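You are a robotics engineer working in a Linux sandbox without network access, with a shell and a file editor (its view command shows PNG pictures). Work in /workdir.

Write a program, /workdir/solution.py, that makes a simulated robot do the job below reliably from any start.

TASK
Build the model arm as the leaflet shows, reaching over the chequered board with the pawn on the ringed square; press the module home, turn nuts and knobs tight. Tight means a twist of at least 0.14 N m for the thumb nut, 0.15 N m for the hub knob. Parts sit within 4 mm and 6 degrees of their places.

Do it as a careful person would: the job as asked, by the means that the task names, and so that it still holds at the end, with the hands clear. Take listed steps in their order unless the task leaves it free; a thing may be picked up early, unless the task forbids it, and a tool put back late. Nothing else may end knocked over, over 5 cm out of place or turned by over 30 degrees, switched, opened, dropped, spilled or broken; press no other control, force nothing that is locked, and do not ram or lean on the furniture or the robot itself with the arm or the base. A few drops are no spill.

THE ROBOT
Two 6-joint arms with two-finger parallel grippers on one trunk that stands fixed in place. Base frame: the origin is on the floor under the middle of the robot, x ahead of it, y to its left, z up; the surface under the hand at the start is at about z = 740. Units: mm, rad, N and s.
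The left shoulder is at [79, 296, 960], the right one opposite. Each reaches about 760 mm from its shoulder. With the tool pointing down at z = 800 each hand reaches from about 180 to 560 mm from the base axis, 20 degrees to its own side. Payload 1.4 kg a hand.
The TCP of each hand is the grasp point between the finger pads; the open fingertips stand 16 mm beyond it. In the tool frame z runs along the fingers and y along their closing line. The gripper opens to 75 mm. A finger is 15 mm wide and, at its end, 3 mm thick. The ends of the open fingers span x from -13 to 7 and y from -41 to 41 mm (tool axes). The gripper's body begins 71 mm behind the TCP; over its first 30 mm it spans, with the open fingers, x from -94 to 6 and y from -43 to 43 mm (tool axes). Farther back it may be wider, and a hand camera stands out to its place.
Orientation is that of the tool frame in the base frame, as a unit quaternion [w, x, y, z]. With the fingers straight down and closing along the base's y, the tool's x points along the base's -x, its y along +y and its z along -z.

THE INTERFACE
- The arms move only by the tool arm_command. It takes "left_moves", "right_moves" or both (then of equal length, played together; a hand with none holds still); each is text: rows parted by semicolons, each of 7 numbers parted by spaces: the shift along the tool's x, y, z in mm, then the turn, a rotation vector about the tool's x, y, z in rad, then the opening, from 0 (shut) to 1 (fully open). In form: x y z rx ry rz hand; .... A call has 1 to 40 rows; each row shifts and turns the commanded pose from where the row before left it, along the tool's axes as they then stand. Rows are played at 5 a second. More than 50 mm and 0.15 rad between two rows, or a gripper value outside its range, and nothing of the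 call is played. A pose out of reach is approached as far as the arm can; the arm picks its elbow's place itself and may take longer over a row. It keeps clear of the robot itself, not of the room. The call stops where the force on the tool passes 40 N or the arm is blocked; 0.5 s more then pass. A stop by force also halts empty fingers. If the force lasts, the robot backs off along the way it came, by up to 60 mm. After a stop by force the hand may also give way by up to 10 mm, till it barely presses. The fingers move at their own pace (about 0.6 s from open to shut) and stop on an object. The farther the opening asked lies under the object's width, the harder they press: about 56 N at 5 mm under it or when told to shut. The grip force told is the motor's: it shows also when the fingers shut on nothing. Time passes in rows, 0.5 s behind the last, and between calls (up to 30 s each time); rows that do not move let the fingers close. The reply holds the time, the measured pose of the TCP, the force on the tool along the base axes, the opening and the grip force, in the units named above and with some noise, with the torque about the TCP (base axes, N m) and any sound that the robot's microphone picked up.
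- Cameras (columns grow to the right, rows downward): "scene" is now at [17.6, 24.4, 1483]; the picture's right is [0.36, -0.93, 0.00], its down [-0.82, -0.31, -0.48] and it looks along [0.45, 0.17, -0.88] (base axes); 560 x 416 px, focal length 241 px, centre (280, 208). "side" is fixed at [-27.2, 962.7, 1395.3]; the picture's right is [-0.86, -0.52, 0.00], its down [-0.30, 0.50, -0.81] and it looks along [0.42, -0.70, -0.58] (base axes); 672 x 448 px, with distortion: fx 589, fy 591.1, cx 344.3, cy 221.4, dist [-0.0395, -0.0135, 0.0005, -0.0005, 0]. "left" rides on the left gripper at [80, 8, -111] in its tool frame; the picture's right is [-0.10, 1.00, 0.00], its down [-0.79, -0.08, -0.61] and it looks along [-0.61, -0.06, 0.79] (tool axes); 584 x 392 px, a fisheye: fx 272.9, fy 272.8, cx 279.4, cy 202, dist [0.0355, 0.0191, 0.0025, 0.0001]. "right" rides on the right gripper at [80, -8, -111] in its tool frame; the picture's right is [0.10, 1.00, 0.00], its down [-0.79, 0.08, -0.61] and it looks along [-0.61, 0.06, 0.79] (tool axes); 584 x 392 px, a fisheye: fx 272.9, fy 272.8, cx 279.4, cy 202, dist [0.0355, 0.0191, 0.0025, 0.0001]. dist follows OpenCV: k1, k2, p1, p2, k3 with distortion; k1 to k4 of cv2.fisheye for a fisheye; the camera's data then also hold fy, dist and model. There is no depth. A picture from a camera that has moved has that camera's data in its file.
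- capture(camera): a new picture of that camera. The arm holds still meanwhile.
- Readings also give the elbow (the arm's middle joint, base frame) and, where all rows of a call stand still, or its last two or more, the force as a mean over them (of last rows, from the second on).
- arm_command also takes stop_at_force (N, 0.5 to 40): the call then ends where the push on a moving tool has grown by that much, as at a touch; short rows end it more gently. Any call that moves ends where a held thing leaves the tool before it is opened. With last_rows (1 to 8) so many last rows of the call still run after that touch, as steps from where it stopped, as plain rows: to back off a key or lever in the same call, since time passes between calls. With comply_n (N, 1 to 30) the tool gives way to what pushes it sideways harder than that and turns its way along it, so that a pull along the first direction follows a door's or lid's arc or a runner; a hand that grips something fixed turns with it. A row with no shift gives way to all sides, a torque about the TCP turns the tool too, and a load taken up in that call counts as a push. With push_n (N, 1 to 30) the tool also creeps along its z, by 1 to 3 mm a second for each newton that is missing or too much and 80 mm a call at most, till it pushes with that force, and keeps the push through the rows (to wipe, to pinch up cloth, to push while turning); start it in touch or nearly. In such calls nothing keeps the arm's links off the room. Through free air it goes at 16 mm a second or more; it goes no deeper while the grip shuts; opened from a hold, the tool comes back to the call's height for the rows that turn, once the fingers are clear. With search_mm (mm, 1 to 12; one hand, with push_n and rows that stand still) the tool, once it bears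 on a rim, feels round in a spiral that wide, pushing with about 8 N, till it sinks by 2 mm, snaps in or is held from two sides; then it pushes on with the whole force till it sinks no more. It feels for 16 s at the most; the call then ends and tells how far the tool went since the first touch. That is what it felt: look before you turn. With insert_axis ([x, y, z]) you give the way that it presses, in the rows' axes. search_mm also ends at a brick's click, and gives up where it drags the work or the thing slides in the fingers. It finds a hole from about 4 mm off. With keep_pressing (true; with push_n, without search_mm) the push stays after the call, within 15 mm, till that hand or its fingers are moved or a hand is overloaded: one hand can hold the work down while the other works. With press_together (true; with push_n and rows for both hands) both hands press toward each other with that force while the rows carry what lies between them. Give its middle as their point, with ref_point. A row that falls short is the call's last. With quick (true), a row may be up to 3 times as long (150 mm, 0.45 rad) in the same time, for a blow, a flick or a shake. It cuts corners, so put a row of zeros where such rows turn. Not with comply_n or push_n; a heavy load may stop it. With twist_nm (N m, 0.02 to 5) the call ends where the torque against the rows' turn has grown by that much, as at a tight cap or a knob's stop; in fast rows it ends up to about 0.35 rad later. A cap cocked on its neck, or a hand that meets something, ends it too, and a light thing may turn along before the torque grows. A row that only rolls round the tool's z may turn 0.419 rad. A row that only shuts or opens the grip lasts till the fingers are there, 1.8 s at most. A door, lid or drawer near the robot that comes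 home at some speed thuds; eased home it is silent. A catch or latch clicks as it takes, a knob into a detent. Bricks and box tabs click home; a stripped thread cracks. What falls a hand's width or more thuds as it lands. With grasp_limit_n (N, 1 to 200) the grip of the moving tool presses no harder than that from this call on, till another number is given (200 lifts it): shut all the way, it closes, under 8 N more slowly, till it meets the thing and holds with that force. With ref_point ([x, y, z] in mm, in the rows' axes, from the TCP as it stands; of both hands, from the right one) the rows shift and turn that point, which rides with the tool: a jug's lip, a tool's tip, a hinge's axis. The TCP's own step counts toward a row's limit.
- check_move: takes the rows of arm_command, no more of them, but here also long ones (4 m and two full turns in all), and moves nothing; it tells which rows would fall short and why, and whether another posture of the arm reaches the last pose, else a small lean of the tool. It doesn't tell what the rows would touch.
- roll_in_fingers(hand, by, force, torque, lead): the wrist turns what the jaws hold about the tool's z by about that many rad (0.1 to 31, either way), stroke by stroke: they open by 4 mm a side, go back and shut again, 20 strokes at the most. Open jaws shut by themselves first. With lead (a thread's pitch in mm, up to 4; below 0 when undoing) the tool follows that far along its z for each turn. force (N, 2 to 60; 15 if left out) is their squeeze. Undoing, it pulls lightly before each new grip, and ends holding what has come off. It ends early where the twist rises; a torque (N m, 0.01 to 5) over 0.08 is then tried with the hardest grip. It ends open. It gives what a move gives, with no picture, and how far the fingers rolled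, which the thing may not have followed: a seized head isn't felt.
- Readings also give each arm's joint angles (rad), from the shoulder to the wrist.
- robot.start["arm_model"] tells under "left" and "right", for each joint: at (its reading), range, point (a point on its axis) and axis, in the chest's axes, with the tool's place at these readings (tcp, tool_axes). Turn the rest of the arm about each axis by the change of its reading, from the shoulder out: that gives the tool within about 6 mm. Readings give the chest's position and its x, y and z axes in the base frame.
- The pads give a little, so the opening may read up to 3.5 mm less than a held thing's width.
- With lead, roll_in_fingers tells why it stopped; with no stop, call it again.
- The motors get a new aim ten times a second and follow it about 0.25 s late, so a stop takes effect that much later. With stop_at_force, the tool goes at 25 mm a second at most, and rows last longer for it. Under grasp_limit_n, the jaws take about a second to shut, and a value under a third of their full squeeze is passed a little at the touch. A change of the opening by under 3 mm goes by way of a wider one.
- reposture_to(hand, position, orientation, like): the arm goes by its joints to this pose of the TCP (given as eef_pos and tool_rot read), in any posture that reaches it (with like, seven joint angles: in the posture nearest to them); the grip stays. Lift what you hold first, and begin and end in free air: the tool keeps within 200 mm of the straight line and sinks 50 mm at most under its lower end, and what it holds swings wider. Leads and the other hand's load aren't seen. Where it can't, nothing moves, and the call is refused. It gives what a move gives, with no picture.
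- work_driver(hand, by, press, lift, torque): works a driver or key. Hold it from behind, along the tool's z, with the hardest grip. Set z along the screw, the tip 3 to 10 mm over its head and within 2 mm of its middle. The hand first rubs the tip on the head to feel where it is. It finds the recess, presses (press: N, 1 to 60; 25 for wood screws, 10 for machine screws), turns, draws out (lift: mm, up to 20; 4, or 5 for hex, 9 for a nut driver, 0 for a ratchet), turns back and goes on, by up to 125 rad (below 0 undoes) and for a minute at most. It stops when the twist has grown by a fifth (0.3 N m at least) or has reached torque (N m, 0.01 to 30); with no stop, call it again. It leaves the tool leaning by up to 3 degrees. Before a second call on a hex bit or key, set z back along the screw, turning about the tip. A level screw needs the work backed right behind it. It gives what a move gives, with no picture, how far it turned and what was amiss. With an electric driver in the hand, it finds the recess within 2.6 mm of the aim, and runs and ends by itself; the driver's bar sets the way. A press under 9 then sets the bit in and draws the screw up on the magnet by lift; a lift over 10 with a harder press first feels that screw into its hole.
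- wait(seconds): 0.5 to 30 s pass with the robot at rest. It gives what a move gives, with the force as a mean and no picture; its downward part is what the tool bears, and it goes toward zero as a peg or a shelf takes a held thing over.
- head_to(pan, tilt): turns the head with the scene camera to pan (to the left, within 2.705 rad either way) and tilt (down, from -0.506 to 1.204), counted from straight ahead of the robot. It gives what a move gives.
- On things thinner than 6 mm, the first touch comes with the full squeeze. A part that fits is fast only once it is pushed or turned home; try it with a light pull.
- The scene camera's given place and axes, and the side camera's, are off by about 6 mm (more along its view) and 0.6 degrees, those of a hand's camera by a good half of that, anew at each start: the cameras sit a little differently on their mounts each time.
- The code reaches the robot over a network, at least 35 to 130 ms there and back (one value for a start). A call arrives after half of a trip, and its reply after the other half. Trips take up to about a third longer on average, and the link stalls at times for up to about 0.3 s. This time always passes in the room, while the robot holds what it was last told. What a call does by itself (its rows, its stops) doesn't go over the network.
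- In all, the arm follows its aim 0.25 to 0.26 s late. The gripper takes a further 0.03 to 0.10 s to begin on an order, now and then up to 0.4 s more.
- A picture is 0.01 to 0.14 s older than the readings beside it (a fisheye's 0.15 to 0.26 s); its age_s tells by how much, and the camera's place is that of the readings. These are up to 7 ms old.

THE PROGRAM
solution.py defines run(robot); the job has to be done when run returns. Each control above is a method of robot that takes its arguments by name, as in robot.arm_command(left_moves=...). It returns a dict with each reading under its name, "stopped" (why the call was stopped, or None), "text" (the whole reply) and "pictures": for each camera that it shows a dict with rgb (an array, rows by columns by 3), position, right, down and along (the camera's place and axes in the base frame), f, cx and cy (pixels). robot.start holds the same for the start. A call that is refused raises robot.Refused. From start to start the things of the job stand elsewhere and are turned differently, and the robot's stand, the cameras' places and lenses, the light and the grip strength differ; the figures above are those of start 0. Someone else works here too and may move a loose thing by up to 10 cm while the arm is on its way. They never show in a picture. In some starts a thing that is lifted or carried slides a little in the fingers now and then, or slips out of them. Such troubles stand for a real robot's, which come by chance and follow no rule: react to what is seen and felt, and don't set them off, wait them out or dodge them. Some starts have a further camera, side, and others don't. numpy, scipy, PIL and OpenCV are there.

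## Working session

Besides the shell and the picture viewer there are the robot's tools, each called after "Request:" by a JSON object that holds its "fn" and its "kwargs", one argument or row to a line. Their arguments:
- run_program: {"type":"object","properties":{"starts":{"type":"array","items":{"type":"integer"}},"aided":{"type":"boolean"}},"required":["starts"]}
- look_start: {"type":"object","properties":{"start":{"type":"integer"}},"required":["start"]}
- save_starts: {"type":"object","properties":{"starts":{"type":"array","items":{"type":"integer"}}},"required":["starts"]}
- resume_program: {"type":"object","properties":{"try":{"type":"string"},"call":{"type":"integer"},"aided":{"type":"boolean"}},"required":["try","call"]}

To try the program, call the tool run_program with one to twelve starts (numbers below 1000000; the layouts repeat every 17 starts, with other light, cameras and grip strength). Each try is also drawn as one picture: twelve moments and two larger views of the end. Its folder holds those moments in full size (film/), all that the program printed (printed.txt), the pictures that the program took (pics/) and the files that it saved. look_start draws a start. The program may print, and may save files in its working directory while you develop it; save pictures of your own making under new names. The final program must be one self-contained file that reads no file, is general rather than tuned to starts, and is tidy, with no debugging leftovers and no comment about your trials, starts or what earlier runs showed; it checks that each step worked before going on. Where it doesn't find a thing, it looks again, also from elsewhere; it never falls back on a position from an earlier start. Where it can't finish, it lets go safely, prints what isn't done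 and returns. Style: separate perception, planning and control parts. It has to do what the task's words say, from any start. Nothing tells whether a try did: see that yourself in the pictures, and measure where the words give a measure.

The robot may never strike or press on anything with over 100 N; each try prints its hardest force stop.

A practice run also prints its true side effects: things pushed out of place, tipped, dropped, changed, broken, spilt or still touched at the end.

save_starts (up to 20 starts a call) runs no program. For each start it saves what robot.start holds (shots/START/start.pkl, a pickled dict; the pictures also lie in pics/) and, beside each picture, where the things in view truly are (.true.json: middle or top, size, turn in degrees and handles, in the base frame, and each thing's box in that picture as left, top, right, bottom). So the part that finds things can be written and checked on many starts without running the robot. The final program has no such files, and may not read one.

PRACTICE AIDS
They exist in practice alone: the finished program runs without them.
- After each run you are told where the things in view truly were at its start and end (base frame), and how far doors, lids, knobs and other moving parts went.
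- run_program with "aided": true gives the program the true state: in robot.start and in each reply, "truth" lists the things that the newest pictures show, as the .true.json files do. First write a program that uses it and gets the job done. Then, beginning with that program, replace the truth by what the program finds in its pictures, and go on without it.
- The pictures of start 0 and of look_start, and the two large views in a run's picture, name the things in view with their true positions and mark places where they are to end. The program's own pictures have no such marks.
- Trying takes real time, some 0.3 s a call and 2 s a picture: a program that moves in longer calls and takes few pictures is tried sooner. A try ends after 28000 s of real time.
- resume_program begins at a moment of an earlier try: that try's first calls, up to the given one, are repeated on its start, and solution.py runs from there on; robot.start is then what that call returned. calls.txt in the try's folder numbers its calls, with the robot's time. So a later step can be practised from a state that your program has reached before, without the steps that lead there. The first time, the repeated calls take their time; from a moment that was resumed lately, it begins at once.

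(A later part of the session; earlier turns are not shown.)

Request:
{"fn": "run_program", "kwargs": {
  "starts": [170,171,172,173,174,175,176,177,180,181,182,183],
  "aided": true
}}

```text
start 170: the program ran to its end; ended at 1426 s after 832 calls; force stops 0; side effects: none; picture: runs/031_start170/film.png
truly, at the start (base frame, mm): chequered baseboard middle [446.0, 176.0, 777.0], turned -88.0 degrees; model pawn middle [247.0, -23.0, 752.0], turned -9.0 degrees; driver board middle [285.0, 490.0, 748.0], turned 112.0 degrees; battery pack middle [390.0, -46.0, 749.0], turned -125.0 degrees; shoulder servo middle [595.0, 500.0, 776.0], turned -128.0 degrees; clamp bar middle [378.0, 456.0, 743.0], turned 53.0 degrees; servo horn middle [622.0, 263.0, 748.0], turned 150.0 degrees; upper arm middle [483.0, 598.0, 763.0], turned -13.0 degrees; counterweight middle [250.0, 63.0, 747.0], turned 172.0 degrees; counterweight middle [296.0, 129.0, 747.0], turned -37.0 degrees; elbow servo middle [292.0, -88.0, 776.0], turned 173.0 degrees; servo horn middle [300.0, -146.0, 748.0], turned 38.0 degrees; forearm middle [417.0, -232.0, 749.0], turned 167.0 degrees; finger servo middle [314.0, -6.0, 758.0], turned -140.0 degrees; model gripper middle [484.0, -74.0, 799.0], turned -84.0 degrees; push rod middle [595.0, -26.0, 743.0], turned -93.0 degrees
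truly, at the end (base frame, mm): chequered baseboard middle [446.0, 177.0, 777.0], turned -88.0 degrees; model pawn middle [410.0, 136.0, 772.0], turned -99.0 degrees; driver board middle [389.0, 285.0, 773.0], turned -88.0 degrees; battery pack middle [400.0, 217.0, 769.0], turned -88.0 degrees; shoulder servo middle [490.0, 278.0, 796.0], turned -89.0 degrees; clamp bar middle [491.0, 268.0, 799.0], turned 91.0 degrees; servo horn middle [490.0, 269.0, 811.0], turned 1.0 degrees; upper arm middle [491.0, 234.0, 836.0], turned -89.0 degrees; counterweight middle [489.0, 327.0, 848.0], turned 22.0 degrees; counterweight middle [490.0, 327.0, 833.0], turned -128.0 degrees; elbow servo middle [492.0, 148.0, 857.0], turned -89.0 degrees; servo horn middle [492.0, 138.0, 872.0], turned -89.0 degrees; forearm middle [473.0, 138.0, 882.0], turned -179.0 degrees; finger servo middle [536.0, 139.0, 900.0], turned -179.0 degrees; model gripper middle [406.0, 136.0, 867.0], turned 1.0 degrees; push rod middle [472.0, 137.0, 912.0], turned -178.0 degrees
Setback with the first thumb nut: the part is not where it was.
0:132 1:24 2:27 3:38 4:33 5:30 6:166 7:184 8:35 9:30 10:163 11:32 12:32 13:31 14:42 15:68 16:205 17:47 18:27 19:31

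start 171: the program ran to its end; ended at 1551 s after 956 calls; force stops 0; side effects: none; picture: runs/031_start171/film.png
truly, at the start (base frame, mm): chequered baseboard middle [462.0, 173.0, 777.0], turned -1.0 degrees; model pawn middle [448.0, -69.0, 752.0], turned -38.0 degrees; driver board middle [259.0, 347.0, 748.0], turned -138.0 degrees; battery pack middle [247.0, 120.0, 749.0], turned -30.0 degrees; shoulder servo middle [556.0, 351.0, 776.0], turned 100.0 degrees; clamp bar middle [409.0, 396.0, 743.0], turned 28.0 degrees; servo horn middle [342.0, 365.0, 748.0], turned 80.0 degrees; upper arm middle [313.0, 566.0, 763.0], turned 158.0 degrees; counterweight middle [588.0, -334.0, 747.0], turned 36.0 degrees; counterweight middle [297.0, -9.0, 747.0], turned 131.0 degrees; elbow servo middle [298.0, -75.0, 776.0], turned 106.0 degrees; servo horn middle [297.0, -213.0, 748.0], turned 49.0 degrees; forearm middle [324.0, -293.0, 749.0], turned -172.0 degrees; finger servo middle [301.0, 38.0, 758.0], turned -167.0 degrees; model gripper middle [436.0, -171.0, 799.0], turned -91.0 degrees; push rod middle [601.0, -59.0, 743.0], turned -111.0 degrees
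truly, at the end (base frame, mm): chequered baseboard middle [462.0, 173.0, 777.0], turned -1.0 degrees; model pawn middle [503.0, 134.0, 772.0], turned -35.0 degrees; driver board middle [351.0, 123.0, 773.0], turned -2.0 degrees; battery pack middle [419.0, 129.0, 769.0], turned -1.0 degrees; shoulder servo middle [363.0, 222.0, 796.0], turned -1.0 degrees; clamp bar middle [373.0, 222.0, 799.0], turned -2.0 degrees; servo horn middle [373.0, 222.0, 811.0], turned 178.0 degrees; upper arm middle [407.0, 221.0, 836.0], turned -2.0 degrees; counterweight middle [315.0, 224.0, 833.0], turned 7.0 degrees; counterweight middle [315.0, 224.0, 848.0], turned 132.0 degrees; elbow servo middle [493.0, 219.0, 857.0], turned -1.0 degrees; servo horn middle [502.0, 218.0, 872.0], turned 89.0 degrees; forearm middle [502.0, 199.0, 882.0], turned -92.0 degrees; finger servo middle [503.0, 263.0, 900.0], turned -92.0 degrees; model gripper middle [499.0, 134.0, 867.0], turned -92.0 degrees; push rod middle [501.0, 198.0, 912.0], turned -91.0 degrees
Setback with the pawn: the part does not sit right.
Setback with the pawn: forced.
Setback with the first thumb nut: forced.
Setback with the elbow knob: the part is not where it was.
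Setback with the elbow knob: the part is not where it was.
0:180 1:26 2:30 3:38 4:29 5:27 6:184 7:140 8:29 9:39 10:134 11:100 12:28 13:38 14:66 15:71 16:192 17:40 18:29 19:84

start 172: the program ran to its end; ended at 1956 s after 1081 calls; force stops 0; side effects: none; picture: runs/031_start172/film.png
truly, at the start (base frame, mm): chequered baseboard middle [490.0, 33.0, 777.0], turned -92.0 degrees; model pawn middle [349.0, 22.0, 752.0], turned -127.0 degrees; driver board middle [341.0, 274.0, 748.0], turned 156.0 degrees; battery pack middle [356.0, -198.0, 749.0], turned 141.0 degrees; shoulder servo middle [660.0, 153.0, 776.0], turned 145.0 degrees; clamp bar middle [534.0, 468.0, 743.0], turned -82.0 degrees; servo horn middle [664.0, 253.0, 748.0], turned 35.0 degrees; upper arm middle [679.0, 389.0, 763.0], turned 169.0 degrees; counterweight middle [536.0, -444.0, 747.0], turned -149.0 degrees; counterweight middle [338.0, -271.0, 747.0], turned -129.0 degrees; elbow servo middle [315.0, -109.0, 776.0], turned -114.0 degrees; servo horn middle [709.0, -168.0, 748.0], turned 48.0 degrees; forearm middle [391.0, -443.0, 749.0], turned 149.0 degrees; finger servo middle [416.0, -251.0, 758.0], turned 109.0 degrees; model gripper middle [560.0, -235.0, 799.0], turned -80.0 degrees; push rod middle [643.0, -4.0, 743.0], turned 78.0 degrees
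truly, at the end (base frame, mm): chequered baseboard middle [491.0, 33.0, 777.0], turned -92.0 degrees; model pawn middle [453.0, -6.0, 772.0], turned -72.0 degrees; driver board middle [443.0, 145.0, 773.0], turned -92.0 degrees; battery pack middle [448.0, 77.0, 769.0], turned 88.0 degrees; shoulder servo middle [542.0, 131.0, 796.0], turned -93.0 degrees; clamp bar middle [542.0, 121.0, 799.0], turned -94.0 degrees; servo horn middle [542.0, 121.0, 811.0], turned -4.0 degrees; upper arm middle [541.0, 87.0, 836.0], turned -91.0 degrees; counterweight middle [543.0, 180.0, 848.0], turned 44.0 degrees; counterweight middle [543.0, 180.0, 833.0], turned 109.0 degrees; elbow servo middle [539.0, 2.0, 856.0], turned -92.0 degrees; servo horn middle [539.0, -8.0, 872.0], turned -2.0 degrees; forearm middle [520.0, -8.0, 882.0], turned 179.0 degrees; finger servo middle [584.0, -9.0, 900.0], turned 179.0 degrees; model gripper middle [454.0, -7.0, 867.0], turned -1.0 degrees; push rod middle [519.0, -8.0, 912.0], turned -1.0 degrees
Setback with the pawn: the part does not sit right.
Setback with the first thumb nut: the part is not where it was.
0:179 1:36 2:34 3:35 4:32 5:30 6:299 7:194 8:69 9:63 10:228 11:68 12:71 13:34 14:48 15:34 16:326 17:47 18:30 19:46

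start 173: the program ran to its end; ended at 1490 s after 861 calls; force stops 0; side effects: none; picture: runs/031_start173/film.png
truly, at the start (base frame, mm): chequered baseboard middle [425.0, 174.0, 777.0], turned -91.0 degrees; model pawn middle [310.0, -27.0, 752.0], turned -160.0 degrees; driver board middle [291.0, 436.0, 748.0], turned 92.0 degrees; battery pack middle [243.0, 235.0, 749.0], turned -14.0 degrees; shoulder servo middle [497.0, 494.0, 776.0], turned -59.0 degrees; clamp bar middle [401.0, 397.0, 743.0], turned -99.0 degrees; servo horn middle [657.0, 527.0, 748.0], turned 170.0 degrees; upper arm middle [416.0, 555.0, 763.0], turned 0.0 degrees; counterweight middle [261.0, 89.0, 747.0], turned -55.0 degrees; counterweight middle [613.0, -166.0, 747.0], turned -147.0 degrees; elbow servo middle [585.0, -276.0, 776.0], turned 120.0 degrees; servo horn middle [559.0, 42.0, 748.0], turned -104.0 degrees; forearm middle [349.0, -140.0, 749.0], turned 68.0 degrees; finger servo middle [276.0, -170.0, 758.0], turned 34.0 degrees; model gripper middle [580.0, -63.0, 799.0], turned -113.0 degrees; push rod middle [572.0, 174.0, 743.0], turned -82.0 degrees
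truly, at the end (base frame, mm): chequered baseboard middle [425.0, 174.0, 777.0], turned -91.0 degrees; model pawn middle [388.0, 135.0, 772.0], turned 110.0 degrees; driver board middle [375.0, 285.0, 773.0], turned -91.0 degrees; battery pack middle [382.0, 217.0, 769.0], turned 89.0 degrees; shoulder servo middle [474.0, 274.0, 796.0], turned -91.0 degrees; clamp bar middle [475.0, 264.0, 799.0], turned -91.0 degrees; servo horn middle [474.0, 264.0, 811.0], turned 178.0 degrees; upper arm middle [473.0, 229.0, 836.0], turned -92.0 degrees; counterweight middle [476.0, 322.0, 833.0], turned -141.0 degrees; counterweight middle [476.0, 322.0, 848.0], turned 120.0 degrees; elbow servo middle [470.0, 143.0, 857.0], turned -91.0 degrees; servo horn middle [470.0, 133.0, 872.0], turned 179.0 degrees; forearm middle [451.0, 134.0, 882.0], turned 179.0 degrees; finger servo middle [515.0, 132.0, 900.0], turned 179.0 degrees; model gripper middle [385.0, 135.0, 867.0], turned -1.0 degrees; push rod middle [451.0, 133.0, 912.0], turned -1.0 degrees
Setback with the pawn: forced.
Setback with the first thumb nut: forced.
0:163 1:27 2:30 3:37 4:30 5:29 6:165 7:194 8:49 9:32 10:146 11:32 12:33 13:78 14:37 15:36 16:192 17:48 18:42 19:39

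start 174: the program ran to its end; ended at 1524 s after 869 calls; force stops 0; side effects: none; picture: runs/031_start174/film.png
truly, at the start (base frame, mm): chequered baseboard middle [477.0, 163.0, 777.0], turned -91.0 degrees; model pawn middle [460.0, -191.0, 752.0], turned 63.0 degrees; driver board middle [312.0, 399.0, 748.0], turned -161.0 degrees; battery pack middle [277.0, 22.0, 749.0], turned 114.0 degrees; shoulder servo middle [251.0, 302.0, 776.0], turned -53.0 degrees; clamp bar middle [557.0, 571.0, 743.0], turned 8.0 degrees; servo horn middle [388.0, 380.0, 748.0], turned 141.0 degrees; upper arm middle [338.0, 573.0, 763.0], turned -2.0 degrees; counterweight middle [266.0, -113.0, 747.0], turned 38.0 degrees; counterweight middle [494.0, -118.0, 747.0], turned 173.0 degrees; elbow servo middle [333.0, -71.0, 776.0], turned -68.0 degrees; servo horn middle [433.0, -72.0, 748.0], turned 174.0 degrees; forearm middle [335.0, -230.0, 749.0], turned 3.0 degrees; finger servo middle [386.0, -107.0, 758.0], turned -63.0 degrees; model gripper middle [514.0, -53.0, 799.0], turned -93.0 degrees; push rod middle [479.0, 456.0, 743.0], turned -173.0 degrees
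truly, at the end (base frame, mm): chequered baseboard middle [477.0, 164.0, 777.0], turned -92.0 degrees; model pawn middle [439.0, 125.0, 772.0], turned 108.0 degrees; driver board middle [428.0, 275.0, 773.0], turned -92.0 degrees; battery pack middle [434.0, 207.0, 769.0], turned 88.0 degrees; shoulder servo middle [527.0, 263.0, 796.0], turned -92.0 degrees; clamp bar middle [527.0, 252.0, 799.0], turned 87.0 degrees; servo horn middle [527.0, 253.0, 811.0], turned 88.0 degrees; upper arm middle [526.0, 219.0, 836.0], turned -92.0 degrees; counterweight middle [530.0, 311.0, 833.0], turned -71.0 degrees; counterweight middle [530.0, 311.0, 848.0], turned 154.0 degrees; elbow servo middle [522.0, 133.0, 857.0], turned -93.0 degrees; servo horn middle [521.0, 123.0, 872.0], turned 176.0 degrees; forearm middle [502.0, 124.0, 882.0], turned 179.0 degrees; finger servo middle [566.0, 122.0, 901.0], turned -1.0 degrees; model gripper middle [436.0, 124.0, 866.0], turned 179.0 degrees; push rod middle [501.0, 123.0, 912.0], turned 179.0 degrees
Setback with the driver board: the part is not where it was.
Setback with the first thumb nut: the fingers have landed on something.
Setback with the elbow servo: stopped in row 13 (left hand): the held thing left the tool; the commanded pose is now the measured one.
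0:94 1:35 2:43 3:36 4:30 5:37 6:175 7:188 8:34 9:33 10:180 11:33 12:30 13:65 14:31 15:73 16:265 17:38 18:26 19:28

start 175: the program ran to its end; ended at 1271 s after 370 calls; force stops 0; side effects: none; picture: runs/031_start175/film.png
truly, at the start (base frame, mm): chequered baseboard middle [551.0, 35.0, 777.0], turned -91.0 degrees; model pawn middle [383.0, 258.0, 752.0], turned -83.0 degrees; driver board middle [377.0, 424.0, 748.0], turned 7.0 degrees; battery pack middle [446.0, 316.0, 749.0], turned 28.0 degrees; shoulder servo middle [391.0, 157.0, 776.0], turned -34.0 degrees; clamp bar middle [447.0, 519.0, 743.0], turned 114.0 degrees; servo horn middle [373.0, 22.0, 748.0], turned -154.0 degrees; upper arm middle [580.0, 416.0, 763.0], turned -173.0 degrees; counterweight middle [395.0, -37.0, 747.0], turned -68.0 degrees; counterweight middle [396.0, -264.0, 747.0], turned -18.0 degrees; elbow servo middle [491.0, -254.0, 776.0], turned -139.0 degrees; servo horn middle [472.0, -163.0, 748.0], turned 148.0 degrees; forearm middle [447.0, -356.0, 749.0], turned -14.0 degrees; finger servo middle [484.0, -461.0, 758.0], turned -73.0 degrees; model gripper middle [583.0, -175.0, 799.0], turned -79.0 degrees; push rod middle [717.0, -6.0, 743.0], turned 99.0 degrees
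truly, at the end (base frame, mm): chequered baseboard middle [550.0, 35.0, 777.0], turned -92.0 degrees; model pawn middle [513.0, -4.0, 772.0], turned 10.0 degrees; driver board middle [501.0, 147.0, 773.0], turned -92.0 degrees; battery pack middle [507.0, 78.0, 769.0], turned 88.0 degrees; shoulder servo middle [427.0, 78.0, 750.0], turned -175.0 degrees; clamp bar middle [447.0, 519.0, 743.0], turned 114.0 degrees; servo horn middle [373.0, 22.0, 748.0], turned -154.0 degrees; upper arm middle [580.0, 416.0, 763.0], turned -173.0 degrees; counterweight middle [395.0, -37.0, 747.0], turned -68.0 degrees; counterweight middle [396.0, -264.0, 747.0], turned -18.0 degrees; elbow servo middle [491.0, -254.0, 776.0], turned -139.0 degrees; servo horn middle [472.0, -163.0, 748.0], turned 148.0 degrees; forearm middle [447.0, -356.0, 749.0], turned -14.0 degrees; finger servo middle [484.0, -461.0, 758.0], turned -73.0 degrees; model gripper middle [583.0, -175.0, 799.0], turned -79.0 degrees; push rod middle [374.0, -188.0, 743.0], turned -30.0 degrees
Setback with the push rod: the fingers have landed on something.
Setback with the push rod: the part has moved.
Setback with the shoulder servo: stopped in row 10 (left hand): the held thing left the tool; the commanded pose is now the measured one.
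Setback with the shoulder servo: no hand can take it to its place.
Setback with the shoulder servo: no hand can take it to its place.
Setback with the shoulder servo: no hand can take it to its place.
Setback with the shoulder servo: no hand can take it to its place.
Setback with the shoulder servo: no hand can take it to its place.
Setback with the shoulder servo: no hand can take it to its place.
Setback with the shoulder servo: no hand can take it to its place.
Setback with the shoulder servo: no hand can take it to its place.
Setback with the shoulder servo: no hand can take it to its place.
0:802 1:33 2:30 3:37 4 FAIL no hand can take it to its place

start 176: the program ran to its end; ended at 1479 s after 830 calls; force stops 0; side effects: none; picture: runs/031_start176/film.png
truly, at the start (base frame, mm): chequered baseboard middle [437.0, 130.0, 777.0], turned -90.0 degrees; model pawn middle [439.0, -193.0, 752.0], turned 159.0 degrees; driver board middle [273.0, 341.0, 748.0], turned 93.0 degrees; battery pack middle [261.0, 173.0, 749.0], turned -76.0 degrees; shoulder servo middle [591.0, 233.0, 776.0], turned 54.0 degrees; clamp bar middle [346.0, 624.0, 743.0], turned 155.0 degrees; servo horn middle [457.0, 592.0, 748.0], turned -85.0 degrees; upper arm middle [442.0, 490.0, 763.0], turned -1.0 degrees; counterweight middle [351.0, -253.0, 747.0], turned 162.0 degrees; counterweight middle [250.0, 8.0, 747.0], turned 37.0 degrees; elbow servo middle [339.0, -155.0, 776.0], turned 164.0 degrees; servo horn middle [364.0, -68.0, 748.0], turned 29.0 degrees; forearm middle [555.0, -313.0, 749.0], turned 1.0 degrees; finger servo middle [278.0, -100.0, 758.0], turned 1.0 degrees; model gripper middle [454.0, -87.0, 799.0], turned -108.0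 degrees; push rod middle [579.0, 44.0, 743.0], turned -92.0 degrees
truly, at the end (base frame, mm): chequered baseboard middle [438.0, 131.0, 777.0], turned -90.0 degrees; driver board middle [385.0, 240.0, 773.0], turned -90.0 degrees; battery pack middle [393.0, 173.0, 769.0], turned -90.0 degrees; shoulder servo middle [485.0, 231.0, 796.0], turned -91.0 degrees; clamp bar middle [485.0, 221.0, 799.0], turned 89.0 degrees; servo horn middle [485.0, 221.0, 811.0], turned 179.0 degrees; upper arm middle [485.0, 187.0, 836.0], turned -91.0 degrees; counterweight middle [486.0, 279.0, 848.0], turned 70.0 degrees; counterweight middle [486.0, 279.0, 833.0], turned 50.0 degrees; elbow servo middle [484.0, 101.0, 857.0], turned -91.0 degrees; servo horn middle [483.0, 91.0, 872.0], turned -90.0 degrees; forearm middle [465.0, 91.0, 882.0], turned 179.0 degrees; finger servo middle [529.0, 90.0, 900.0], turned -1.0 degrees; model gripper middle [399.0, 92.0, 867.0], turned 179.0 degrees; push rod middle [464.0, 91.0, 912.0], turned 179.0 degrees; radio module middle [385.0, 232.0, 777.0], turned -90.0 degrees
Setback with the pawn: the part does not sit right.
Setback with the first counterweight: a pose was out of reach.
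0:121 1:27 2:30 3:68 4:32 5:30 6:152 7:193 8:45 9:33 10:164 11:41 12:65 13:32 14:37 15:77 16:176 17:46 18:29 19:29

start 177: the program ran to its end; ended at 1647 s after 953 calls; force stops 0; side effects: none; picture: runs/031_start177/film.png
truly, at the start (base frame, mm): chequered baseboard middle [463.0, 55.0, 777.0], turned -87.0 degrees; model pawn middle [464.0, -185.0, 752.0], turned 76.0 degrees; driver board middle [262.0, 331.0, 748.0], turned -98.0 degrees; battery pack middle [288.0, 163.0, 749.0], turned 90.0 degrees; shoulder servo middle [233.0, 227.0, 776.0], turned 32.0 degrees; clamp bar middle [471.0, 332.0, 743.0], turned -54.0 degrees; servo horn middle [360.0, 267.0, 748.0], turned 9.0 degrees; upper arm middle [396.0, 442.0, 763.0], turned -167.0 degrees; counterweight middle [274.0, -133.0, 747.0], turned -171.0 degrees; counterweight middle [246.0, -233.0, 747.0], turned 122.0 degrees; elbow servo middle [402.0, -176.0, 776.0], turned -42.0 degrees; servo horn middle [312.0, -311.0, 748.0], turned -10.0 degrees; forearm middle [432.0, -354.0, 749.0], turned -3.0 degrees; finger servo middle [559.0, -248.0, 758.0], turned 158.0 degrees; model gripper middle [548.0, -184.0, 799.0], turned -87.0 degrees; push rod middle [616.0, -95.0, 743.0], turned -89.0 degrees
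truly, at the end (base frame, mm): chequered baseboard middle [464.0, 56.0, 777.0], turned -87.0 degrees; model pawn middle [429.0, 12.0, 772.0], turned -8.0 degrees; driver board middle [405.0, 163.0, 773.0], turned -87.0 degrees; battery pack middle [416.0, 96.0, 769.0], turned -87.0 degrees; shoulder servo middle [505.0, 158.0, 796.0], turned -87.0 degrees; clamp bar middle [506.0, 149.0, 799.0], turned -87.0 degrees; servo horn middle [506.0, 149.0, 811.0], turned 3.0 degrees; upper arm middle [508.0, 114.0, 836.0], turned -87.0 degrees; counterweight middle [504.0, 206.0, 833.0], turned -155.0 degrees; counterweight middle [504.0, 206.0, 848.0], turned 34.0 degrees; elbow servo middle [511.0, 29.0, 857.0], turned -87.0 degrees; servo horn middle [511.0, 19.0, 872.0], turned 93.0 degrees; forearm middle [492.0, 17.0, 882.0], turned -176.0 degrees; finger servo middle [555.0, 22.0, 902.0], turned -176.0 degrees; model gripper middle [426.0, 13.0, 865.0], turned -176.0 degrees; push rod middle [490.0, 18.0, 912.0], turned 4.0 degrees
Setback with the pawn: the part does not sit right.
Setback with the pawn: forced.
Setback with the first thumb nut: forced.
Setback with the elbow knob: forced.
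0:195 1:29 2:25 3:38 4:33 5:36 6:169 7:200 8:32 9:32 10:164 11:37 12:66 13:29 14:36 15:68 16:289 17:49 18:29 19:38

start 180: the program ran to its end; ended at 1547 s after 853 calls; force stops 0; side effects: none; picture: runs/031_start180/film.png
truly, at the start (base frame, mm): chequered baseboard middle [437.0, -20.0, 777.0], turned -90.0 degrees; model pawn middle [435.0, -309.0, 752.0], turned 4.0 degrees; driver board middle [374.0, 253.0, 748.0], turned -90.0 degrees; battery pack middle [276.0, -122.0, 749.0], turned 97.0 degrees; shoulder servo middle [603.0, 271.0, 776.0], turned -174.0 degrees; clamp bar middle [486.0, 249.0, 743.0], turned 64.0 degrees; servo horn middle [600.0, 78.0, 748.0], turned -57.0 degrees; upper arm middle [362.0, 414.0, 763.0], turned 126.0 degrees; counterweight middle [389.0, -232.0, 747.0], turned 10.0 degrees; counterweight middle [290.0, 17.0, 747.0], turned 38.0 degrees; elbow servo middle [365.0, -370.0, 776.0], turned 35.0 degrees; servo horn middle [624.0, -16.0, 748.0], turned 24.0 degrees; forearm middle [316.0, -489.0, 749.0], turned 172.0 degrees; finger servo middle [255.0, -319.0, 758.0], turned 52.0 degrees; model gripper middle [505.0, -246.0, 799.0], turned -106.0 degrees; push rod middle [564.0, -59.0, 743.0], turned -89.0 degrees
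truly, at the end (base frame, mm): chequered baseboard middle [437.0, -20.0, 777.0], turned -90.0 degrees; model pawn middle [401.0, -59.0, 772.0], turned -162.0 degrees; driver board middle [384.0, 90.0, 773.0], turned -90.0 degrees; battery pack middle [392.0, 22.0, 769.0], turned -90.0 degrees; shoulder servo middle [484.0, 81.0, 796.0], turned -91.0 degrees; clamp bar middle [485.0, 70.0, 799.0], turned 89.0 degrees; servo horn middle [484.0, 71.0, 811.0], turned -1.0 degrees; upper arm middle [484.0, 37.0, 836.0], turned -91.0 degrees; counterweight middle [485.0, 129.0, 848.0], turned 35.0 degrees; counterweight middle [485.0, 129.0, 833.0], turned 38.0 degrees; elbow servo middle [481.0, -49.0, 857.0], turned -91.0 degrees; servo horn middle [480.0, -59.0, 872.0], turned 89.0 degrees; forearm middle [461.0, -60.0, 882.0], turned -179.0 degrees; finger servo middle [524.0, -58.0, 902.0], turned 1.0 degrees; model gripper middle [395.0, -61.0, 865.0], turned -179.0 degrees; push rod middle [458.0, -60.0, 912.0], turned 1.0 degrees
0:196 1:43 2:32 3:38 4:31 5:37 6:195 7:196 8:33 9:36 10:157 11:32 12:34 13:36 14:35 15:40 16:218 17:41 18:30 19:35

start 181: the program ran to its end; ended at 1667 s after 892 calls; force stops 0; side effects: none; picture: runs/031_start181/film.png
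truly, at the start (base frame, mm): chequered baseboard middle [487.0, 130.0, 777.0], turned -90.0 degrees; model pawn middle [359.0, 112.0, 752.0], turned -36.0 degrees; driver board middle [298.0, 418.0, 748.0], turned -3.0 degrees; battery pack middle [327.0, 206.0, 749.0], turned 32.0 degrees; shoulder servo middle [300.0, 509.0, 776.0], turned -157.0 degrees; clamp bar middle [602.0, 351.0, 743.0], turned -122.0 degrees; servo horn middle [536.0, 547.0, 748.0], turned -103.0 degrees; upper arm middle [493.0, 450.0, 763.0], turned 11.0 degrees; counterweight middle [336.0, -94.0, 747.0], turned -34.0 degrees; counterweight middle [312.0, -164.0, 747.0], turned 106.0 degrees; elbow servo middle [306.0, -262.0, 776.0], turned -41.0 degrees; servo horn middle [423.0, -112.0, 748.0], turned -42.0 degrees; forearm middle [397.0, -278.0, 749.0], turned -92.0 degrees; finger servo middle [459.0, -196.0, 758.0], turned 166.0 degrees; model gripper middle [535.0, -130.0, 799.0], turned -92.0 degrees; push rod middle [643.0, 51.0, 743.0], turned 102.0 degrees
truly, at the end (base frame, mm): chequered baseboard middle [487.0, 131.0, 777.0], turned -90.0 degrees; model pawn middle [450.0, 89.0, 772.0], turned -127.0 degrees; driver board middle [434.0, 241.0, 773.0], turned -90.0 degrees; battery pack middle [442.0, 173.0, 769.0], turned 90.0 degrees; shoulder servo middle [534.0, 231.0, 796.0], turned -90.0 degrees; clamp bar middle [534.0, 221.0, 799.0], turned -91.0 degrees; servo horn middle [534.0, 221.0, 811.0], turned -91.0 degrees; upper arm middle [533.0, 187.0, 836.0], turned -91.0 degrees; counterweight middle [535.0, 280.0, 833.0], turned 54.0 degrees; counterweight middle [535.0, 279.0, 848.0], turned -3.0 degrees; elbow servo middle [531.0, 101.0, 857.0], turned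 -91.0 degrees; servo horn middle [531.0, 91.0, 872.0], turned -2.0 degrees; forearm middle [512.0, 91.0, 882.0], turned -180.0 degrees; finger servo middle [576.0, 92.0, 901.0], turned -180.0 degrees; model gripper middle [446.0, 91.0, 867.0], turned -180.0 degrees; push rod middle [512.0, 91.0, 912.0], turned -179.0 degrees
Setback with the first thumb nut: the fingers have landed on something.
Setback with the forearm: stopped in row 8 (right hand): the held thing left the tool; the commanded pose is now the measured one.
0:79 1:27 2:29 3:40 4:30 5:36 6:221 7:197 8:35 9:33 10:161 11:51 12:43 13:74 14:40 15:108 16:261 17:60 18:59 19:28

start 182: the program ran to its end; ended at 1907 s after 1005 calls; force stops 0; side effects: none; picture: runs/031_start182/film.png
truly, at the start (base frame, mm): chequered baseboard middle [487.0, 80.0, 777.0], turned -90.0 degrees; model pawn middle [301.0, 171.0, 752.0], turned 48.0 degrees; driver board middle [341.0, 432.0, 748.0], turned -112.0 degrees; battery pack middle [337.0, 253.0, 749.0], turned -91.0 degrees; shoulder servo middle [607.0, 371.0, 776.0], turned -16.0 degrees; clamp bar middle [462.0, 333.0, 743.0], turned -136.0 degrees; servo horn middle [577.0, 277.0, 748.0], turned -63.0 degrees; upper arm middle [503.0, 472.0, 763.0], turned 4.0 degrees; counterweight middle [341.0, -34.0, 747.0], turned 75.0 degrees; counterweight middle [524.0, -323.0, 747.0], turned 62.0 degrees; elbow servo middle [475.0, -165.0, 776.0], turned 41.0 degrees; servo horn middle [451.0, -275.0, 748.0], turned -46.0 degrees; forearm middle [328.0, -296.0, 749.0], turned -55.0 degrees; finger servo middle [304.0, 120.0, 758.0], turned -35.0 degrees; model gripper middle [564.0, -177.0, 799.0], turned -68.0 degrees; push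 rod middle [663.0, 170.0, 743.0], turned 106.0 degrees
truly, at the end (base frame, mm): chequered baseboard middle [488.0, 81.0, 777.0], turned -90.0 degrees; model pawn middle [450.0, 40.0, 772.0], turned 103.0 degrees; driver board middle [435.0, 191.0, 773.0], turned -90.0 degrees; battery pack middle [443.0, 123.0, 769.0], turned -90.0 degrees; shoulder servo middle [535.0, 181.0, 796.0], turned -91.0 degrees; clamp bar middle [536.0, 171.0, 799.0], turned -91.0 degrees; servo horn middle [535.0, 171.0, 811.0], turned -90.0 degrees; upper arm middle [535.0, 137.0, 836.0], turned -89.0 degrees; counterweight middle [534.0, 229.0, 833.0], turned 166.0 degrees; counterweight middle [534.0, 229.0, 848.0], turned 168.0 degrees; elbow servo middle [536.0, 51.0, 857.0], turned -89.0 degrees; servo horn middle [535.0, 41.0, 872.0], turned -91.0 degrees; forearm middle [516.0, 41.0, 882.0], turned -179.0 degrees; finger servo middle [580.0, 42.0, 902.0], turned 1.0 degrees; model gripper middle [451.0, 40.0, 865.0], turned 1.0 degrees; push rod middle [515.0, 41.0, 912.0], turned -179.0 degrees
0:138 1:26 2:24 3:69 4:32 5:32 6:318 7:194 8:30 9:31 10:243 11:34 12:61 13:76 14:36 15:74 16:327 17:45 18:32 19:32

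start 183: the program ran to its end; ended at 1632 s after 880 calls; force stops 0; side effects: none; picture: runs/031_start183/film.png
truly, at the start (base frame, mm): chequered baseboard middle [437.0, 80.0, 777.0], turned -90.0 degrees; model pawn middle [343.0, -163.0, 752.0], turned -77.0 degrees; driver board middle [319.0, 496.0, 748.0], turned 17.0 degrees; battery pack middle [535.0, 299.0, 749.0], turned -36.0 degrees; shoulder servo middle [407.0, 548.0, 776.0], turned -36.0 degrees; clamp bar middle [289.0, 315.0, 743.0], turned -48.0 degrees; servo horn middle [312.0, 424.0, 748.0], turned 161.0 degrees; upper arm middle [601.0, 470.0, 763.0], turned -13.0 degrees; counterweight middle [396.0, -145.0, 747.0], turned 128.0 degrees; counterweight middle [272.0, 104.0, 747.0], turned 81.0 degrees; elbow servo middle [294.0, 35.0, 776.0], turned -18.0 degrees; servo horn middle [311.0, -275.0, 748.0], turned -43.0 degrees; forearm middle [436.0, -278.0, 749.0], turned 1.0 degrees; finger servo middle [455.0, -326.0, 758.0], turned 80.0 degrees; model gripper middle [484.0, -203.0, 799.0], turned -103.0 degrees; push rod middle [598.0, 162.0, 743.0], turned 65.0 degrees
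truly, at the end (base frame, mm): chequered baseboard middle [437.0, 81.0, 777.0], turned -90.0 degrees; model pawn middle [399.0, 41.0, 772.0], turned -120.0 degrees; driver board middle [385.0, 190.0, 773.0], turned -90.0 degrees; battery pack middle [393.0, 123.0, 769.0], turned -90.0 degrees; shoulder servo middle [485.0, 181.0, 796.0], turned -90.0 degrees; clamp bar middle [485.0, 171.0, 799.0], turned -91.0 degrees; servo horn middle [485.0, 171.0, 811.0], turned 90.0 degrees; upper arm middle [485.0, 137.0, 836.0], turned -90.0 degrees; counterweight middle [486.0, 229.0, 848.0], turned -126.0 degrees; counterweight middle [486.0, 229.0, 833.0], turned -7.0 degrees; elbow servo middle [484.0, 51.0, 857.0], turned -91.0 degrees; servo horn middle [484.0, 41.0, 872.0], turned -91.0 degrees; forearm middle [465.0, 41.0, 882.0], turned -179.0 degrees; finger servo middle [529.0, 42.0, 901.0], turned 1.0 degrees; model gripper middle [399.0, 39.0, 866.0], turned -179.0 degrees; push rod middle [463.0, 40.0, 912.0], turned -179.0 degrees
0:114 1:38 2:26 3:38 4:30 5:45 6:158 7:196 8:39 9:36 10:172 11:35 12:31 13:32 14:35 15:76 16:232 17:53 18:35 19:158
```

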